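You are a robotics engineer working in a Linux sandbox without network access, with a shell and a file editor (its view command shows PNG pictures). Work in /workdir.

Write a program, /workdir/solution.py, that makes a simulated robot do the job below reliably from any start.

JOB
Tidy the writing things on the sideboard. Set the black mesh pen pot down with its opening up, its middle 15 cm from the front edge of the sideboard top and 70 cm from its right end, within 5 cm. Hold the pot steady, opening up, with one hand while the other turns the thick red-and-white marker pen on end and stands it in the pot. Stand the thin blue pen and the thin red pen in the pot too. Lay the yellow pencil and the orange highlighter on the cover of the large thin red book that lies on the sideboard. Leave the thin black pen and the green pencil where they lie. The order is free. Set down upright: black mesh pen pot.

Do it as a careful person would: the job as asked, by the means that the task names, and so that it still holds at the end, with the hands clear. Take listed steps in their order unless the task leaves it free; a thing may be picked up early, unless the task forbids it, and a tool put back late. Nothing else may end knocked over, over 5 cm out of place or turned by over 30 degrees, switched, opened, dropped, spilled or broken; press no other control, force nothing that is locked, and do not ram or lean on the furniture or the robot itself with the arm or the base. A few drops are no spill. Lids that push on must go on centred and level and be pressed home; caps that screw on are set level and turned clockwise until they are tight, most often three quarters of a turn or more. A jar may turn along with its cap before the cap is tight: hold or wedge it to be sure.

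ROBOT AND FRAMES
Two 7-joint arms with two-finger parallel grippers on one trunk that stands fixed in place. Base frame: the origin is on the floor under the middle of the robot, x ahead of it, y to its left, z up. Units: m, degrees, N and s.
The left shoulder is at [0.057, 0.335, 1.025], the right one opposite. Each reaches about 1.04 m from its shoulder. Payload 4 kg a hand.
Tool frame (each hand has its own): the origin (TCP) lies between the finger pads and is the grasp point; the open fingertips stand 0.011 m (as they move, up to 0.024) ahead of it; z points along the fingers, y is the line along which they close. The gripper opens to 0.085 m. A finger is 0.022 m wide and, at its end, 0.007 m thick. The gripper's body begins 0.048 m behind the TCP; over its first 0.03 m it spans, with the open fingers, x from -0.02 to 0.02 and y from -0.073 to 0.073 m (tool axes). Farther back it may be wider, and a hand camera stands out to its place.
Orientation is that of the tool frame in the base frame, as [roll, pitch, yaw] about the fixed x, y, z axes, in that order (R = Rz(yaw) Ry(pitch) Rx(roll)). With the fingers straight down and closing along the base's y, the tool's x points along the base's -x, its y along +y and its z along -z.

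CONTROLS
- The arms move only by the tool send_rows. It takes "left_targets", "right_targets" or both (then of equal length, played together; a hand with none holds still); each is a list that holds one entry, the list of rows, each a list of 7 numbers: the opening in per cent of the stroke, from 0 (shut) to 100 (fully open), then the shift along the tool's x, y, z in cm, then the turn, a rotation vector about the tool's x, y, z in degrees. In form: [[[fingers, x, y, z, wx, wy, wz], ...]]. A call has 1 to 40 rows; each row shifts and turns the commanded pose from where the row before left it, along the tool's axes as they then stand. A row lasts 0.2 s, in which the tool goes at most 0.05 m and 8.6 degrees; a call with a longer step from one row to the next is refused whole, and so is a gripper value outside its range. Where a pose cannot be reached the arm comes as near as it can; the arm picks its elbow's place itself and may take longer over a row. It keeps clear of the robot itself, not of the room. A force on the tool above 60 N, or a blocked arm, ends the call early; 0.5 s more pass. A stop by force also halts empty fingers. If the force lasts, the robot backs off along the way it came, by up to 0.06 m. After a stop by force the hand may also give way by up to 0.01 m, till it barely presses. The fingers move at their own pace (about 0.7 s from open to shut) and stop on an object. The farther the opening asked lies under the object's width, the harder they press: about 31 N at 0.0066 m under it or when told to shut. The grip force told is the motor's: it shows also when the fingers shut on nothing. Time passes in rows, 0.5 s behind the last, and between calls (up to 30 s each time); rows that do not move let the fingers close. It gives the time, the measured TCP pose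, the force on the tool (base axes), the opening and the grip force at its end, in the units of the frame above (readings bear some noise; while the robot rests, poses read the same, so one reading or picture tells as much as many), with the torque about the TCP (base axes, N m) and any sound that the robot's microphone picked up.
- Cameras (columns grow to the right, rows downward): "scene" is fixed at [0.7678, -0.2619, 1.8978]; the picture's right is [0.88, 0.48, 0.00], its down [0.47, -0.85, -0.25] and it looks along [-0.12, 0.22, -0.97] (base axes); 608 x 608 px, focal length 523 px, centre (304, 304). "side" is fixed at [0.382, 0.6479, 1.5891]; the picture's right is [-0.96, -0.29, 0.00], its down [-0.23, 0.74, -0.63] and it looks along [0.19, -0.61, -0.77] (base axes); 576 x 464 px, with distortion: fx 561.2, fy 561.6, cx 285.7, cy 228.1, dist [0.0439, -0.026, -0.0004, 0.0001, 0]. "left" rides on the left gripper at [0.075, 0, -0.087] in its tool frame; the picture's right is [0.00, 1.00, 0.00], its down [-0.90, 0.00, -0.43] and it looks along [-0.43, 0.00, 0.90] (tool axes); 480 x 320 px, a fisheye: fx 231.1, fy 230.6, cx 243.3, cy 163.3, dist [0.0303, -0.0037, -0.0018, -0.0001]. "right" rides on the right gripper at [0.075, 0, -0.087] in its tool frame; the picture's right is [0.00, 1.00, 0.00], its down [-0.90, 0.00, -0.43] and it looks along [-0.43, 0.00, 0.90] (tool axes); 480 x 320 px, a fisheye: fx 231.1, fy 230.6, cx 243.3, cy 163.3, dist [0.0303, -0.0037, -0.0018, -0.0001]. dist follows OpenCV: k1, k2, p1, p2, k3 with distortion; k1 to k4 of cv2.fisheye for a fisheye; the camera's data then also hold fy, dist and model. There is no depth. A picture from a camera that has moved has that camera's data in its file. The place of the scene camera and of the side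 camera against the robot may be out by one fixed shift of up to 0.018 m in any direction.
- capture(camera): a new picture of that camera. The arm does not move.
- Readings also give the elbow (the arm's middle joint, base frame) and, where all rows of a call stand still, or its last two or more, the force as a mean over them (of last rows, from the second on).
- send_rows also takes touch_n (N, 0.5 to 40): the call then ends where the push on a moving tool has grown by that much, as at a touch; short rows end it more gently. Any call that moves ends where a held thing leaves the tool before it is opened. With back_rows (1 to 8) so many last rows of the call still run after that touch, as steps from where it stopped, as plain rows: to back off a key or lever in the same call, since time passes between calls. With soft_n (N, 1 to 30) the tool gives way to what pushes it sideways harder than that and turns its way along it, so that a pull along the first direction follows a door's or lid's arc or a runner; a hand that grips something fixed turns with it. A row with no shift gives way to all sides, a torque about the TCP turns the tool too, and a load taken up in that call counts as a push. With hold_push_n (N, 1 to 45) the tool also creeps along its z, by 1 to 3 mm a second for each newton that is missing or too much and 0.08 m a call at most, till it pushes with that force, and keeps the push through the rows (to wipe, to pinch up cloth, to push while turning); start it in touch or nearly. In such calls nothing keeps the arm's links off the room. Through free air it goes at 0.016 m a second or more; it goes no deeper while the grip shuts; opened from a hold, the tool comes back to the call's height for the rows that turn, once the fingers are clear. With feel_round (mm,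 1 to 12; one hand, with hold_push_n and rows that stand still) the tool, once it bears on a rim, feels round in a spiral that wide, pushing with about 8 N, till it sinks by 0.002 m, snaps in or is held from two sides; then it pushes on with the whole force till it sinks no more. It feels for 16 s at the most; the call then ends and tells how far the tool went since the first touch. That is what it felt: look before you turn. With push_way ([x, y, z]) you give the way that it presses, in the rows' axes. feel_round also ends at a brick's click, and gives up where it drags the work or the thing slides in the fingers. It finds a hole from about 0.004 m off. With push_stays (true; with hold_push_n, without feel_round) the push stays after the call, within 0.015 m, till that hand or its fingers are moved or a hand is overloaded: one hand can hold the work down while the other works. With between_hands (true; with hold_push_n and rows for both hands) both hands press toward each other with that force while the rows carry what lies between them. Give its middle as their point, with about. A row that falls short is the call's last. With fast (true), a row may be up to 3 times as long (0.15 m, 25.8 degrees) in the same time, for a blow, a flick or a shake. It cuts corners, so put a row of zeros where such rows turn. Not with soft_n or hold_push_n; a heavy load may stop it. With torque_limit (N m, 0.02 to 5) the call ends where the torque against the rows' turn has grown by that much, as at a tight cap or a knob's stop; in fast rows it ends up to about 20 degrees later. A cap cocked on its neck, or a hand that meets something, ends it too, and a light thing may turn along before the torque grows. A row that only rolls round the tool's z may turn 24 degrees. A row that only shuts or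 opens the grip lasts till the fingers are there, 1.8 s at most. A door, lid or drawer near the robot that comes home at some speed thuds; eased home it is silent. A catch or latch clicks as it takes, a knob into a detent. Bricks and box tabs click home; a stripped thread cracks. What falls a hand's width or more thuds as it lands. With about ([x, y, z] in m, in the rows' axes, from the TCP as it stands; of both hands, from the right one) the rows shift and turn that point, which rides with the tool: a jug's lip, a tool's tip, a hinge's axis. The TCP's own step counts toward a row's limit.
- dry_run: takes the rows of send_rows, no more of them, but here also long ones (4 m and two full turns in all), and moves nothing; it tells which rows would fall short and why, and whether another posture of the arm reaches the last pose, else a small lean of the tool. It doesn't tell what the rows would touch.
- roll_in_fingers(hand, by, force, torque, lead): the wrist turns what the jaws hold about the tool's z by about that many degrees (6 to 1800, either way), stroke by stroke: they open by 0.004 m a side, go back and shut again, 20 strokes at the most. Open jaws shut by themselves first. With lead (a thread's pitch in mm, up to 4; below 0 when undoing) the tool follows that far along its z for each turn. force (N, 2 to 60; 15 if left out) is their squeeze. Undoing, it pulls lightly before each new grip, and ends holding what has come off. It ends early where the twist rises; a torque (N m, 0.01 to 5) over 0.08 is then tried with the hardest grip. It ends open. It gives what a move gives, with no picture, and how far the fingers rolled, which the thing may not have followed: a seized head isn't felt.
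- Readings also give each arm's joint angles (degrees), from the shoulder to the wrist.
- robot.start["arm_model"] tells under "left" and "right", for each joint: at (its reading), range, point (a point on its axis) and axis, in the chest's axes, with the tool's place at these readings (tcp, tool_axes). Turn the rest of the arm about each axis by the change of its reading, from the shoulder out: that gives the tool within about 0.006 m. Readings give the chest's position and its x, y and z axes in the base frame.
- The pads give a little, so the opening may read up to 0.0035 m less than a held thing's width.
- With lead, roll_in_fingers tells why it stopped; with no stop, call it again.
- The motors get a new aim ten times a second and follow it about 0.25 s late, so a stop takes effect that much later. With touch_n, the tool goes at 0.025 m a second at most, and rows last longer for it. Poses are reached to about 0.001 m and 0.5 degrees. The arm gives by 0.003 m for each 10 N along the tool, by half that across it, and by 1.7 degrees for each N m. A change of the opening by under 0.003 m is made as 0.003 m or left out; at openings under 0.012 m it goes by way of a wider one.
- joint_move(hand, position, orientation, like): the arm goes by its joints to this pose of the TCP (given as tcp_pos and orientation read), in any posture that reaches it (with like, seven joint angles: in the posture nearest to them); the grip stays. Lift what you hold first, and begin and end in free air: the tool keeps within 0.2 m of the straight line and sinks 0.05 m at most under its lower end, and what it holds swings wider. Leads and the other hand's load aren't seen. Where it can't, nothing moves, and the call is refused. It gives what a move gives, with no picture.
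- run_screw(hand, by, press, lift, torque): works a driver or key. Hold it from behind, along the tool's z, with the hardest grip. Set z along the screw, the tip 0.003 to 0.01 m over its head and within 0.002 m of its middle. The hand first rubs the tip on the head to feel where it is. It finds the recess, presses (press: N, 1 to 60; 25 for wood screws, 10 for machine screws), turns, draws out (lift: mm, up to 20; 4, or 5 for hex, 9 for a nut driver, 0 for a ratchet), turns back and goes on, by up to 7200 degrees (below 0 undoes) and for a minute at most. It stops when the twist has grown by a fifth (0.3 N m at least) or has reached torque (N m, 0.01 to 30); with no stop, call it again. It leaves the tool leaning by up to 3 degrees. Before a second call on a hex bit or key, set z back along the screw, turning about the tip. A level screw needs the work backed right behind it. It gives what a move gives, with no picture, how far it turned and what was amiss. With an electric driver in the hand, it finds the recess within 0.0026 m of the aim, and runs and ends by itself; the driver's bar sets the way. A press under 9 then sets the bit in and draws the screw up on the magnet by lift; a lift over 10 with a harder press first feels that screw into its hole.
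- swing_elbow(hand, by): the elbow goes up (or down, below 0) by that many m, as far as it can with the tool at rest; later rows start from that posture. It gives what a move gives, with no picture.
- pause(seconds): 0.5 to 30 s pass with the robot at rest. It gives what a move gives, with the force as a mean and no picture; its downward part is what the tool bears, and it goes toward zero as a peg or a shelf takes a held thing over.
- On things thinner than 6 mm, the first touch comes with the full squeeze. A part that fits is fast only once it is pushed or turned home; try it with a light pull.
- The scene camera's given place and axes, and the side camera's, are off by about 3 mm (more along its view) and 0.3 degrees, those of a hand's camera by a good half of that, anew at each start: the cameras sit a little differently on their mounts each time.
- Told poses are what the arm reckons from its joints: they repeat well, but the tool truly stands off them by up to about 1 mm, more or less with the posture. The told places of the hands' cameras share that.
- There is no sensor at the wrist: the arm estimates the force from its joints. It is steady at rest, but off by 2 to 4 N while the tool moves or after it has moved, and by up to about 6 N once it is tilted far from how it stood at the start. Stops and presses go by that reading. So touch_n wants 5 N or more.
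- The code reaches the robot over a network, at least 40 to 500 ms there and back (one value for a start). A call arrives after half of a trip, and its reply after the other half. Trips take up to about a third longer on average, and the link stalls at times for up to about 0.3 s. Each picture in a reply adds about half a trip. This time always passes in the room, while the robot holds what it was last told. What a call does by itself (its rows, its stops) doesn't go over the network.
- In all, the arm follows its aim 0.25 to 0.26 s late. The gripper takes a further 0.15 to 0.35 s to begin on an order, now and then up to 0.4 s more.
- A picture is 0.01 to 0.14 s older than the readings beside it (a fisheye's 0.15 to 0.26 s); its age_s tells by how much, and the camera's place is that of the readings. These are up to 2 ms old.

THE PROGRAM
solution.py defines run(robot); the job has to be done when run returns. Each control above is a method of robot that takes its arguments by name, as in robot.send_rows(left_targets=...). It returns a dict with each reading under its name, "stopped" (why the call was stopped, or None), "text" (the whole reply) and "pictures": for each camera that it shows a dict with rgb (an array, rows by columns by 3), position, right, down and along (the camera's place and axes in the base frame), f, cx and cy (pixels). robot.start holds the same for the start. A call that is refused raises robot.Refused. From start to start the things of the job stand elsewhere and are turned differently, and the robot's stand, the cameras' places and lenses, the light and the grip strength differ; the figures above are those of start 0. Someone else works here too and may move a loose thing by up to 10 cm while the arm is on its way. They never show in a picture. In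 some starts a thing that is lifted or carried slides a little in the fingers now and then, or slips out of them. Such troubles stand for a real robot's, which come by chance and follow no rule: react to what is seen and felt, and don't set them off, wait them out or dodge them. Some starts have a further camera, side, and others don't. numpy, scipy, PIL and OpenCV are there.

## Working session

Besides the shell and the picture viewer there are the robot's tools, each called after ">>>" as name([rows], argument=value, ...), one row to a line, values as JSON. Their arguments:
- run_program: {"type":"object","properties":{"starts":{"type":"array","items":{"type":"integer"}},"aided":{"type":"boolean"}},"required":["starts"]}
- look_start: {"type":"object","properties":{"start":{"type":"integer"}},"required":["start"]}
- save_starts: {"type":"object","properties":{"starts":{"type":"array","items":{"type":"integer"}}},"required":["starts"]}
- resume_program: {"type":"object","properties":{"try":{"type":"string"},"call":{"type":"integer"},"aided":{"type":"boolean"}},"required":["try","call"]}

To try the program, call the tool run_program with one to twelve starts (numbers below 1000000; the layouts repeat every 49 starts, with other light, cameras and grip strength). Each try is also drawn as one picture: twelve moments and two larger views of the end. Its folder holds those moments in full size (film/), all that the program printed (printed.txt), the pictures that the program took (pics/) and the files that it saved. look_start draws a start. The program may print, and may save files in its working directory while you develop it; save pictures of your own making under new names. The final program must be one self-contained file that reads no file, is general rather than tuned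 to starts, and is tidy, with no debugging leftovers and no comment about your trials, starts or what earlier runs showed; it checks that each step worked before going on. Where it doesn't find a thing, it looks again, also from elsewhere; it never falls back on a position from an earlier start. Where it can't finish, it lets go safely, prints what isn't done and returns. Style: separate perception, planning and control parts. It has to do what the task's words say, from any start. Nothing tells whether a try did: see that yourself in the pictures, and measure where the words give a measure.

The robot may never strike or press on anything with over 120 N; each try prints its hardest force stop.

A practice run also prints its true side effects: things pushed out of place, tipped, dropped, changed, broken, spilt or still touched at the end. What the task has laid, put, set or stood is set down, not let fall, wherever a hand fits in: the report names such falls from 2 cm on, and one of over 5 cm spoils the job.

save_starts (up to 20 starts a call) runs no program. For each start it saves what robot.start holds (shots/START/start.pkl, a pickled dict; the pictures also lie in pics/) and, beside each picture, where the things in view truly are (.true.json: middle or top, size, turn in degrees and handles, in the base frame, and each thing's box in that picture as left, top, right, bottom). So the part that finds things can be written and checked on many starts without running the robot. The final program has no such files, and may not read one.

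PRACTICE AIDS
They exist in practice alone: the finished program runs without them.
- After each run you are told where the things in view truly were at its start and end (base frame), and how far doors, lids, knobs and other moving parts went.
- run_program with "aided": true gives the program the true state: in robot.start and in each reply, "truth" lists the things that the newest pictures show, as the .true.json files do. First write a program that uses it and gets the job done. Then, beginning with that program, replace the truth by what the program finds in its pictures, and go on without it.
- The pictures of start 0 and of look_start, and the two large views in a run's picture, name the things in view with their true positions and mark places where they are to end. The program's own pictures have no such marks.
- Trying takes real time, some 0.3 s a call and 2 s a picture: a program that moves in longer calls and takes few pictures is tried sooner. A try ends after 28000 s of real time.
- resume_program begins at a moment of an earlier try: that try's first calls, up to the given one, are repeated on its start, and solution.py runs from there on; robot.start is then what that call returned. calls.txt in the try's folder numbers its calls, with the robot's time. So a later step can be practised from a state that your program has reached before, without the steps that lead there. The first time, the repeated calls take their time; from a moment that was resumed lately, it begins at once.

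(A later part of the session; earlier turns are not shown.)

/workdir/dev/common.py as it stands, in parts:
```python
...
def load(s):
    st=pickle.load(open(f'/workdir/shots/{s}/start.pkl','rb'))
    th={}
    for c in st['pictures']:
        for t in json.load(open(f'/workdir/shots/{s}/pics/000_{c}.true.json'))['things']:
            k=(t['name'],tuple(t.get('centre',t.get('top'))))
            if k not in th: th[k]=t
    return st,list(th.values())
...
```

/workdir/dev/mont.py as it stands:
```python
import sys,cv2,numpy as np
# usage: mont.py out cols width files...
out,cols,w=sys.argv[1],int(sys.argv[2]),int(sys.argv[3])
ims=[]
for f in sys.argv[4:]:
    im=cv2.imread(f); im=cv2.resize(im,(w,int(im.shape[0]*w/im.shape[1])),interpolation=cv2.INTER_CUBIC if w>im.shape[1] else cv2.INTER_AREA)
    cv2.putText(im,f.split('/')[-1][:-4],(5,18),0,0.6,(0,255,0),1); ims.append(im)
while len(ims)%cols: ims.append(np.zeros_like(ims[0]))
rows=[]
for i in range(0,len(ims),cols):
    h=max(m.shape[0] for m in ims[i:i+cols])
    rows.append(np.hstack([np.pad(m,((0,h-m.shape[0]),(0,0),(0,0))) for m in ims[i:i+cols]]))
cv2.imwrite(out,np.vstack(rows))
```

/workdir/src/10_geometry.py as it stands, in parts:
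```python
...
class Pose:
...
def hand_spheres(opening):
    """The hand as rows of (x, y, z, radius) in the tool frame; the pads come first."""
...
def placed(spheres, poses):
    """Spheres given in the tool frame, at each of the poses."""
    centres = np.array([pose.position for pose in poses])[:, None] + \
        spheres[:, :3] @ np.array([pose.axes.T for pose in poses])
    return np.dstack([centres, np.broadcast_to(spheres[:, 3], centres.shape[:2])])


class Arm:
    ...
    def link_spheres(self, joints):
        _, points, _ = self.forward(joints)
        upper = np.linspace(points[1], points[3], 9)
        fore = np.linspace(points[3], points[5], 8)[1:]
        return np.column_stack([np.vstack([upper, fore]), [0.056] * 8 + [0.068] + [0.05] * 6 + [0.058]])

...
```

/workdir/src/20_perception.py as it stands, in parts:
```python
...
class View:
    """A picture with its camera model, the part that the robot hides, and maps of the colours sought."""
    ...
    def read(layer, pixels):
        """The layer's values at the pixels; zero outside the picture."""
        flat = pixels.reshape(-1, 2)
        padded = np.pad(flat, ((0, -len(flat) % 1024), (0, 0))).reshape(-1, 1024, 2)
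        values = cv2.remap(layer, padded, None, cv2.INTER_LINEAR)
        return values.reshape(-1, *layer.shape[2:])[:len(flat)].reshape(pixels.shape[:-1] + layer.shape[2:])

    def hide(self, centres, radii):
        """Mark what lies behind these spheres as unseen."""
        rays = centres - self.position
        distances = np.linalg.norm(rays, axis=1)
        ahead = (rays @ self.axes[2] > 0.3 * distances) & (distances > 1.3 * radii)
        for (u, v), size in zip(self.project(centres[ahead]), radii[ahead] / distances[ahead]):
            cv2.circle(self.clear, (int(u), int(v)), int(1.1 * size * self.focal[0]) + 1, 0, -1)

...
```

View /workdir/start0/pics/000_scene.png

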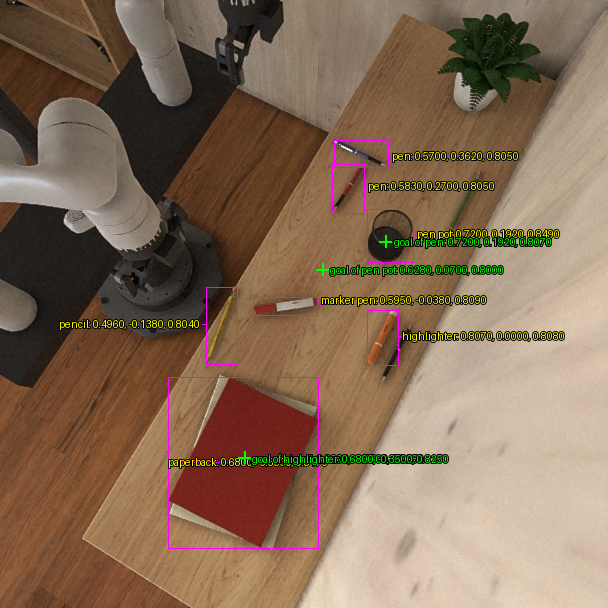

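```bash
cd /workdir; ls runs/006_start0/pics runs/005_start0/pics; cat runs/006_start0/printed.txt | cut -c1-220 | head -70
```

```text
runs/005_start0/pics:
000_left.json
000_left.png
000_right.json
000_right.png
000_scene.json
000_scene.png
000_side.json
000_side.png
032_right.json
032_right.png
034_right.json
034_right.png
039_left.json
039_left.png
041_side.json
041_side.png
042_scene.json
042_scene.png
044_left.json
044_left.png
048_side.json
048_side.png
052_side.json
052_side.png
053_scene.json
053_scene.png
054_left.json
054_left.png

runs/006_start0/pics:
000_left.json
000_left.png
000_right.json
000_right.png
000_scene.json
000_scene.png
000_side.json
000_side.png
008_left.json
008_left.png
010_left.json
010_left.png
013_left.json
013_left.png
017_right.json
017_right.png
025_right.json
025_right.png
029_right.json
029_right.png
030_side.json
030_side.png
034_right.json
034_right.png
037_right.json
037_right.png
039_right.json
039_right.png
045_left.json
045_left.png
052_left.json
052_left.png
055_left.json
055_left.png
056_side.json
056_side.png
060_left.json
060_left.png
062_left.json
062_left.png
065_left.json
065_left.png
067_scene.json
067_scene.png
068_left.json
068_left.png
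right t 18.9 p [ 0.5495 -0.2     0.9797] err [-0.0005  0.     -0.0003] 0.14 q [12.3, 29.9, -4.1, 78.8, 2.3, 71.4, -16.5] F [-0.6, -0.9, 3.6] w 0.0853 None
left t 25.2 p [0.5501 0.1193 1.02  ] err [ 0.0001 -0.0007  0.    ] 0.37 q [-47.5, 85.9, -76.3, 93.8, -23.5, 48.4, 113.8] F [1.8, 0.8, -0.7] w 0.0853 None
right t 29.3 p [ 0.5499 -0.2004  0.9796] err [-0.0001 -0.0004 -0.0004] 0.37 q [-0.5, 32.4, -25.3, 78.1, 13.5, 72.7, 64.5] F [0.4, 1.9, 0.5] w 0.0853 None
grip right 20 0.0175 0.1 [0.4, 1.6, 0.5] 31.8 None
left t 38.7 p [0.4492 0.3003 1.0985] err [-0.0008  0.0003 -0.0015] 0.46 q [-12.5, 11.5, -20.8, 84.7, 3.9, 84.1, -8.3] F [1.5, -0.5, 0.1] w 0.0853 None
right t 43.4 p [ 0.5524 -0.0714  0.9167] err [ 0.     -0.0001  0.0001] 0.39 q [-8.2, 40.1, -54.6, 97.1, 46.5, 43.8, 154.1] F [0.4, 1.7, 2.4] w 0.0356 None
right t 45.3 p [ 0.5518 -0.071   0.8389] err [-0.0006  0.0003  0.0003] 0.1 q [-3.5, 45.2, -45.9, 102.0, 55.1, 33.2, 146.2] F [0.2, 2.7, 0.8] w 0.0356 None
right t 47.7 p [ 0.5523 -0.072   0.8252] err [-0.0001 -0.0007  0.0066] 0.15 q [-2.6, 46.2, -44.1, 102.5, 56.8, 31.5, 144.6] F [-1.3, 1.5, 1.6] w 0.0356 stopped in row 7 (right hand): the force on the tool changed by as m
touch at -0.0014269059512869164
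right t 48.8 p [ 0.5525 -0.072   0.8252] err [ 0.0002  0.     -0.0005] 0.11 q [-2.6, 46.2, -44.1, 102.6, 56.9, 31.4, 144.6] F [-0.6, 1.6, 0.6] w 0.0356 None
grip right 0 0.02 30.5 [0.5, 2.4, 3.7] 50.5 None
right t 52.1 p [ 0.5527 -0.0718  0.8661] err [ 0.      0.     -0.0004] 0.22 q [-5.5, 43.6, -49.5, 100.4, 51.8, 37.2, 149.4] F [-2.4, 0.8, -1.2] w 0.02 None
    pen pot [0.72, 0.192, 0.849] -90.0 0 [0.8, 0.898]
    marker pen [0.595, -0.038, 0.848] -142.0 0 [0.839, 0.857]
    pen [0.57, 0.362, 0.805] 0.0 0 [0.8, 0.81]
    pen [0.583, 0.27, 0.805] -93.0 0 [0.8, 0.81]
right t 58.9 p [0.6196 0.0591 0.9557] err [-0.1072 -0.1426 -0.0894] 90.66 q [32.1, 62.5, -23.4, 21.6, 23.5, 97.6, 79.3] F [-1.5, 0.6, -1.2] w 0.02 None
    pen pot [0.72, 0.192, 0.849] -90.0 0 [0.8, 0.898]
    marker pen [0.643, 0.019, 0.923] 120.0 17 [0.894, 0.952]
    pen [0.57, 0.362, 0.805] 0.0 0 [0.8, 0.81]
    pen [0.583, 0.27, 0.805] -93.0 0 [0.8, 0.81]
right t 63.6 p [0.7154 0.1885 0.9412] err [ 0.      0.0007 -0.0005] 0.33 q [18.1, 55.0, -29.0, 76.0, -4.1, -4.3, 31.6] F [-1.3, 0.7, -0.1] w 0.0205 None
right t 67.2 p [0.7122 0.1844 0.924 ] err [-0.0004 -0.      0.0069] 0.68 q [16.2, 57.0, -31.6, 78.0, -2.4, -7.8, 32.2] F [-2.5, 2.1, 0.7] w 0.0205 stopped in row 13 (right hand): the force on the tool changed by as much 
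tip at [-0.0087 -0.0093  0.001 ]
    pen pot [0.755, 0.287, 0.849] -73.0 0 [0.8, 0.898]
    marker pen [0.739, 0.217, 0.864] -129.0 114 [0.799, 0.93]
    pen [0.57, 0.362, 0.805] 0.0 0 [0.8, 0.81]
    pen [0.583, 0.27, 0.805] -93.0 0 [0.8, 0.81]
grip right 42 0.0359 0.1 [0.2, 0.7, -0.6] 69.4 None
    pen pot [0.755, 0.287, 0.849] -73.0 0 [0.8, 0.898]
    marker pen [0.718, 0.188, 0.809] -128.0 179 [0.799, 0.818]
    pen [0.57, 0.362, 0.805] 0.0 0 [0.8, 0.81]
    pen [0.583, 0.27, 0.805] -93.0 0 [0.8, 0.81]
right t 72.2 p [0.6843 0.1516 0.9887] err [-0.0001  0.0007  0.0002] 0.43 q [12.6, 47.1, -32.9, 85.1, -3.6, -4.6, 30.3] F [0.4, 2.3, -1.2] w 0.0359 None
    pen pot [0.755, 0.287, 0.849] -73.0 0 [0.8, 0.898]
    marker pen [0.718, 0.188, 0.809] -128.0 179 [0.799, 0.818]
    pen [0.57, 0.362, 0.805] 0.0 0 [0.8, 0.81]
    pen [0.583, 0.27, 0.805] -93.0 0 [0.8, 0.81]
right t 76.0 p [0.6564 0.1192 1.057 ] err [ 0.0085  0.0114 -0.027 ] 17.1 q [35.4, 62.4, 8.7, 2.1, -12.6, 98.8, 13.6] F [-1.6, 1.2, 0.7] w 0.0359 None
right t 80.3 p [ 0.4008 -0.3013  1.1001] err [ 0.0008 -0.0013  0.0001] 0.14 q [29.0, 3.6, 26.5, 93.1, -1.6, 83.5, -2.5] F [-1.5, -0.2, 0.3] w 0.0359 None
left t 84.2 p [0.5806 0.2211 0.9166] err [ 0.0001 -0.0002  0.0003] 0.22 q [4.1, 43.1, -30.2, 75.2, 34.9, 76.2, 53.0] F [0.3, 0.3, -1.7] w 0.0259 None
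left t 86.1 p [0.581  0.2217 0.838 ] err [ 0.0005  0.0004 -0.0003] 0.32 q [3.9, 48.6, -29.2, 80.9, 39.0, 66.4, 48.0] F [1.4, 1.0, -0.1] w 0.0259 None
left t 88.4 p [0.5802 0.2214 0.8259] err [-0.0003  0.0001  0.0076] 0.22 q [4.5, 49.7, -28.6, 81.2, 39.5, 65.5, 47.3] F [1.5, 1.2, 0.5] w 0.0257 stopped in row 7 (left hand): the force on the tool changed by as much as wa
touch at -0.00043604416180764716
left t 89.5 p [0.5804 0.2215 0.8259] err [ 0.0002  0.0001 -0.0005] 0.35 q [4.5, 49.7, -28.5, 81.1, 39.3, 65.6, 46.9] F [1.7, 0.8, -1.5] w 0.0259 None
grip left 0 0.0092 30.1 [1.5, 0.8, -1.4] 91.2 None
left t 92.7 p [0.5805 0.2214 0.8665] err [0.     0.     0.0001] 0.14 q [4.0, 46.6, -29.6, 78.8, 37.2, 70.3, 49.6] F [1.6, 1.3, -0.7] w 0.0092 None
    pen pot [0.755, 0.287, 0.849] -73.0 0 [0.8, 0.898]
    marker pen [0.718, 0.188, 0.809] -128.0 179 [0.799, 0.818]
    pen [0.57, 0.362, 0.805] 0.0 0 [0.8, 0.81]
    pen [0.583, 0.27, 0.845] -94.0 0 [0.84, 0.85]
left t 96.8 p [0.6485 0.2145 1.0228] err [-0.0725  0.0526 -0.021 ] 79.87 q [16.1, 59.2, 9.3, 15.7, 0.7, 117.5, 35.6] F [0.5, 1.2, 0.6] w 0.0092 None
    pen pot [0.755, 0.287, 0.849] -73.0 0 [0.8, 0.898]
    marker pen [0.718, 0.188, 0.809] -128.0 179 [0.799, 0.818]
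    pen [0.57, 0.362, 0.805] 0.0 0 [0.8, 0.81]
    pen [0.614, 0.249, 1.001] -47.0 1 [0.995, 1.006]
left t 101.9 p [0.7074 0.1746 0.9419] err [-0.0002  0.0006  0.0016] 0.2 q [-43.3, 68.8, -73.0, 107.6, -31.1, -17.0, 97.5] F [0.4, -0.2, -2.2] w 0.0092 None
left t 103.7 p [0.7078 0.1745 0.9385] err [ 0.0034 -0.0024  0.0228] 0.22 q [-43.1, 69.1, -72.8, 107.6, -30.6, -17.2, 97.3] F [1.9, -0.4, 1.1] w 0.0092 stopped in row 4 (left hand): the force on the tool changed by as muc
tip at [-0.0114 -0.017   0.0169]
    pen pot [0.755, 0.287, 0.849] -73.0 0 [0.8, 0.898]
    marker pen [0.718, 0.188, 0.808] -128.0 179 [0.799, 0.818]
    pen [0.57, 0.362, 0.805] 0.0 0 [0.8, 0.81]
    pen [0.717, 0.166, 0.887] -44.0 80 [0.816, 0.958]
grip left 30 0.0259 0.1 [1.7, -0.8, 0.0] 105.8 None
    pen pot [0.755, 0.287, 0.849] -73.0 0 [0.8, 0.898]
    marker pen [0.718, 0.188, 0.809] -128.0 179 [0.799, 0.818]
    pen [0.57, 0.362, 0.805] 0.0 0 [0.8, 0.81]
    pen [0.77, 0.122, 0.805] -41.0 18 [0.798, 0.811]
left t 108.5 p [0.6722 0.2039 1.    ] err [-0.0008  0.0004  0.0003] 0.1 q [-50.6, 57.8, -74.5, 111.8, -34.7, -10.1, 93.5] F [3.1, -0.5, -0.2] w 0.0259 None
    pen pot [0.755, 0.287, 0.849] -73.0 0 [0.8, 0.898]
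```

```bash
cd /workdir; python dev/mont.py dev/m0.png 3 480 runs/006_start0/pics/{017_right,025_right,034_right,045_left,052_left,060_left}.png runs/005_start0/pics/{039_left,044_left,054_left}.png
```

```text
(no output)
```

View /workdir/dev/m0.png

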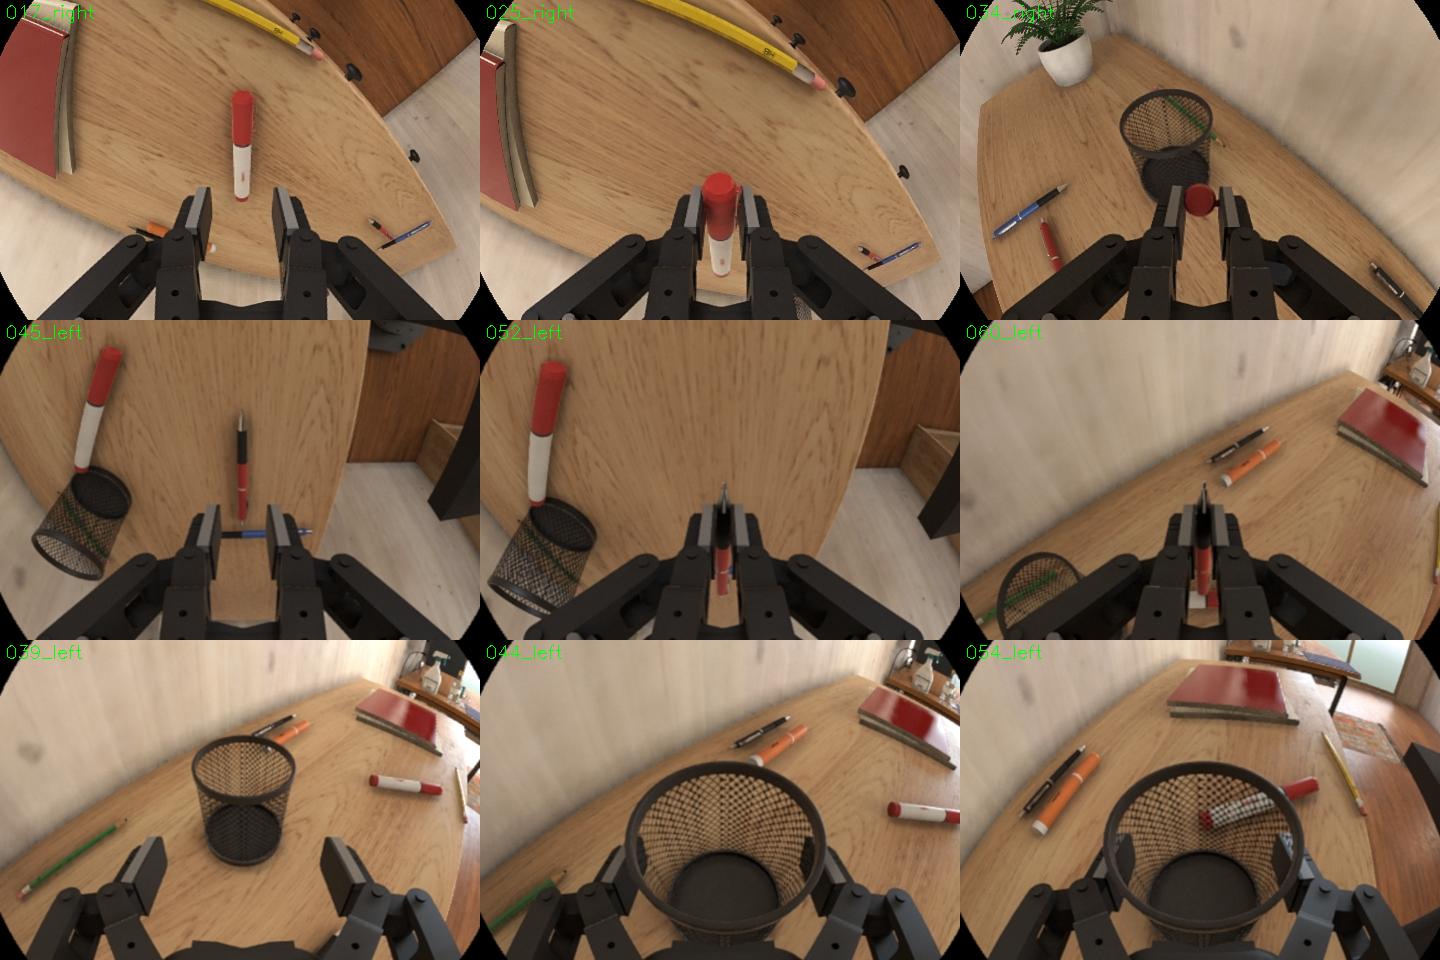

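```bash
cd /workdir; cat > dev/masktest.py <<'E'
import sys,pickle,glob; sys.path.insert(0,'/workdir/dev')
from common import load
for f in ['00_head','10_geometry','20_perception']: exec(open(f'/workdir/src/{f}.py').read())
st,_=load(0)
arms={h:Arm(st['arm_model'][h],st['chest position'],st['chest axes']) for h in HANDS}
ims=[]
for f in sys.argv[1:]:
    c=pickle.load(open(f,'rb')); s=c['state']; v=View(c['pic'])
    for h in HANDS:
        P=Pose(np.array(s[h+'_tcp_pos']),Rotation.from_euler('xyz',s[h+'_orientation'],degrees=True).as_matrix())
        sp=np.vstack([arms[h].link_spheres(np.array(s[h+'_joint angles'])),placed(hand_spheres(s[h+'_width']),[P])[0]])
        v.hide(sp[:,:3],sp[:,3])
    im=v.rgb[...,::-1].copy(); im[v.clear<0.5]=im[v.clear<0.5]*0.7+np.array([0,70,0])
    ims.append(cv2.resize(im,(480,320)))
cv2.imwrite('/workdir/dev/m0.png',np.vstack([np.hstack(ims[i:i+3]) for i in range(0,len(ims),3)]))
E
python dev/masktest.py runs/006_start0/cap_003* runs/006_start0/cap_004* runs/006_start0/cap_011* runs/005_start0/cap_002* runs/005_start0/cap_005* runs/005_start0/cap_008*
```

```text
(no output)
```

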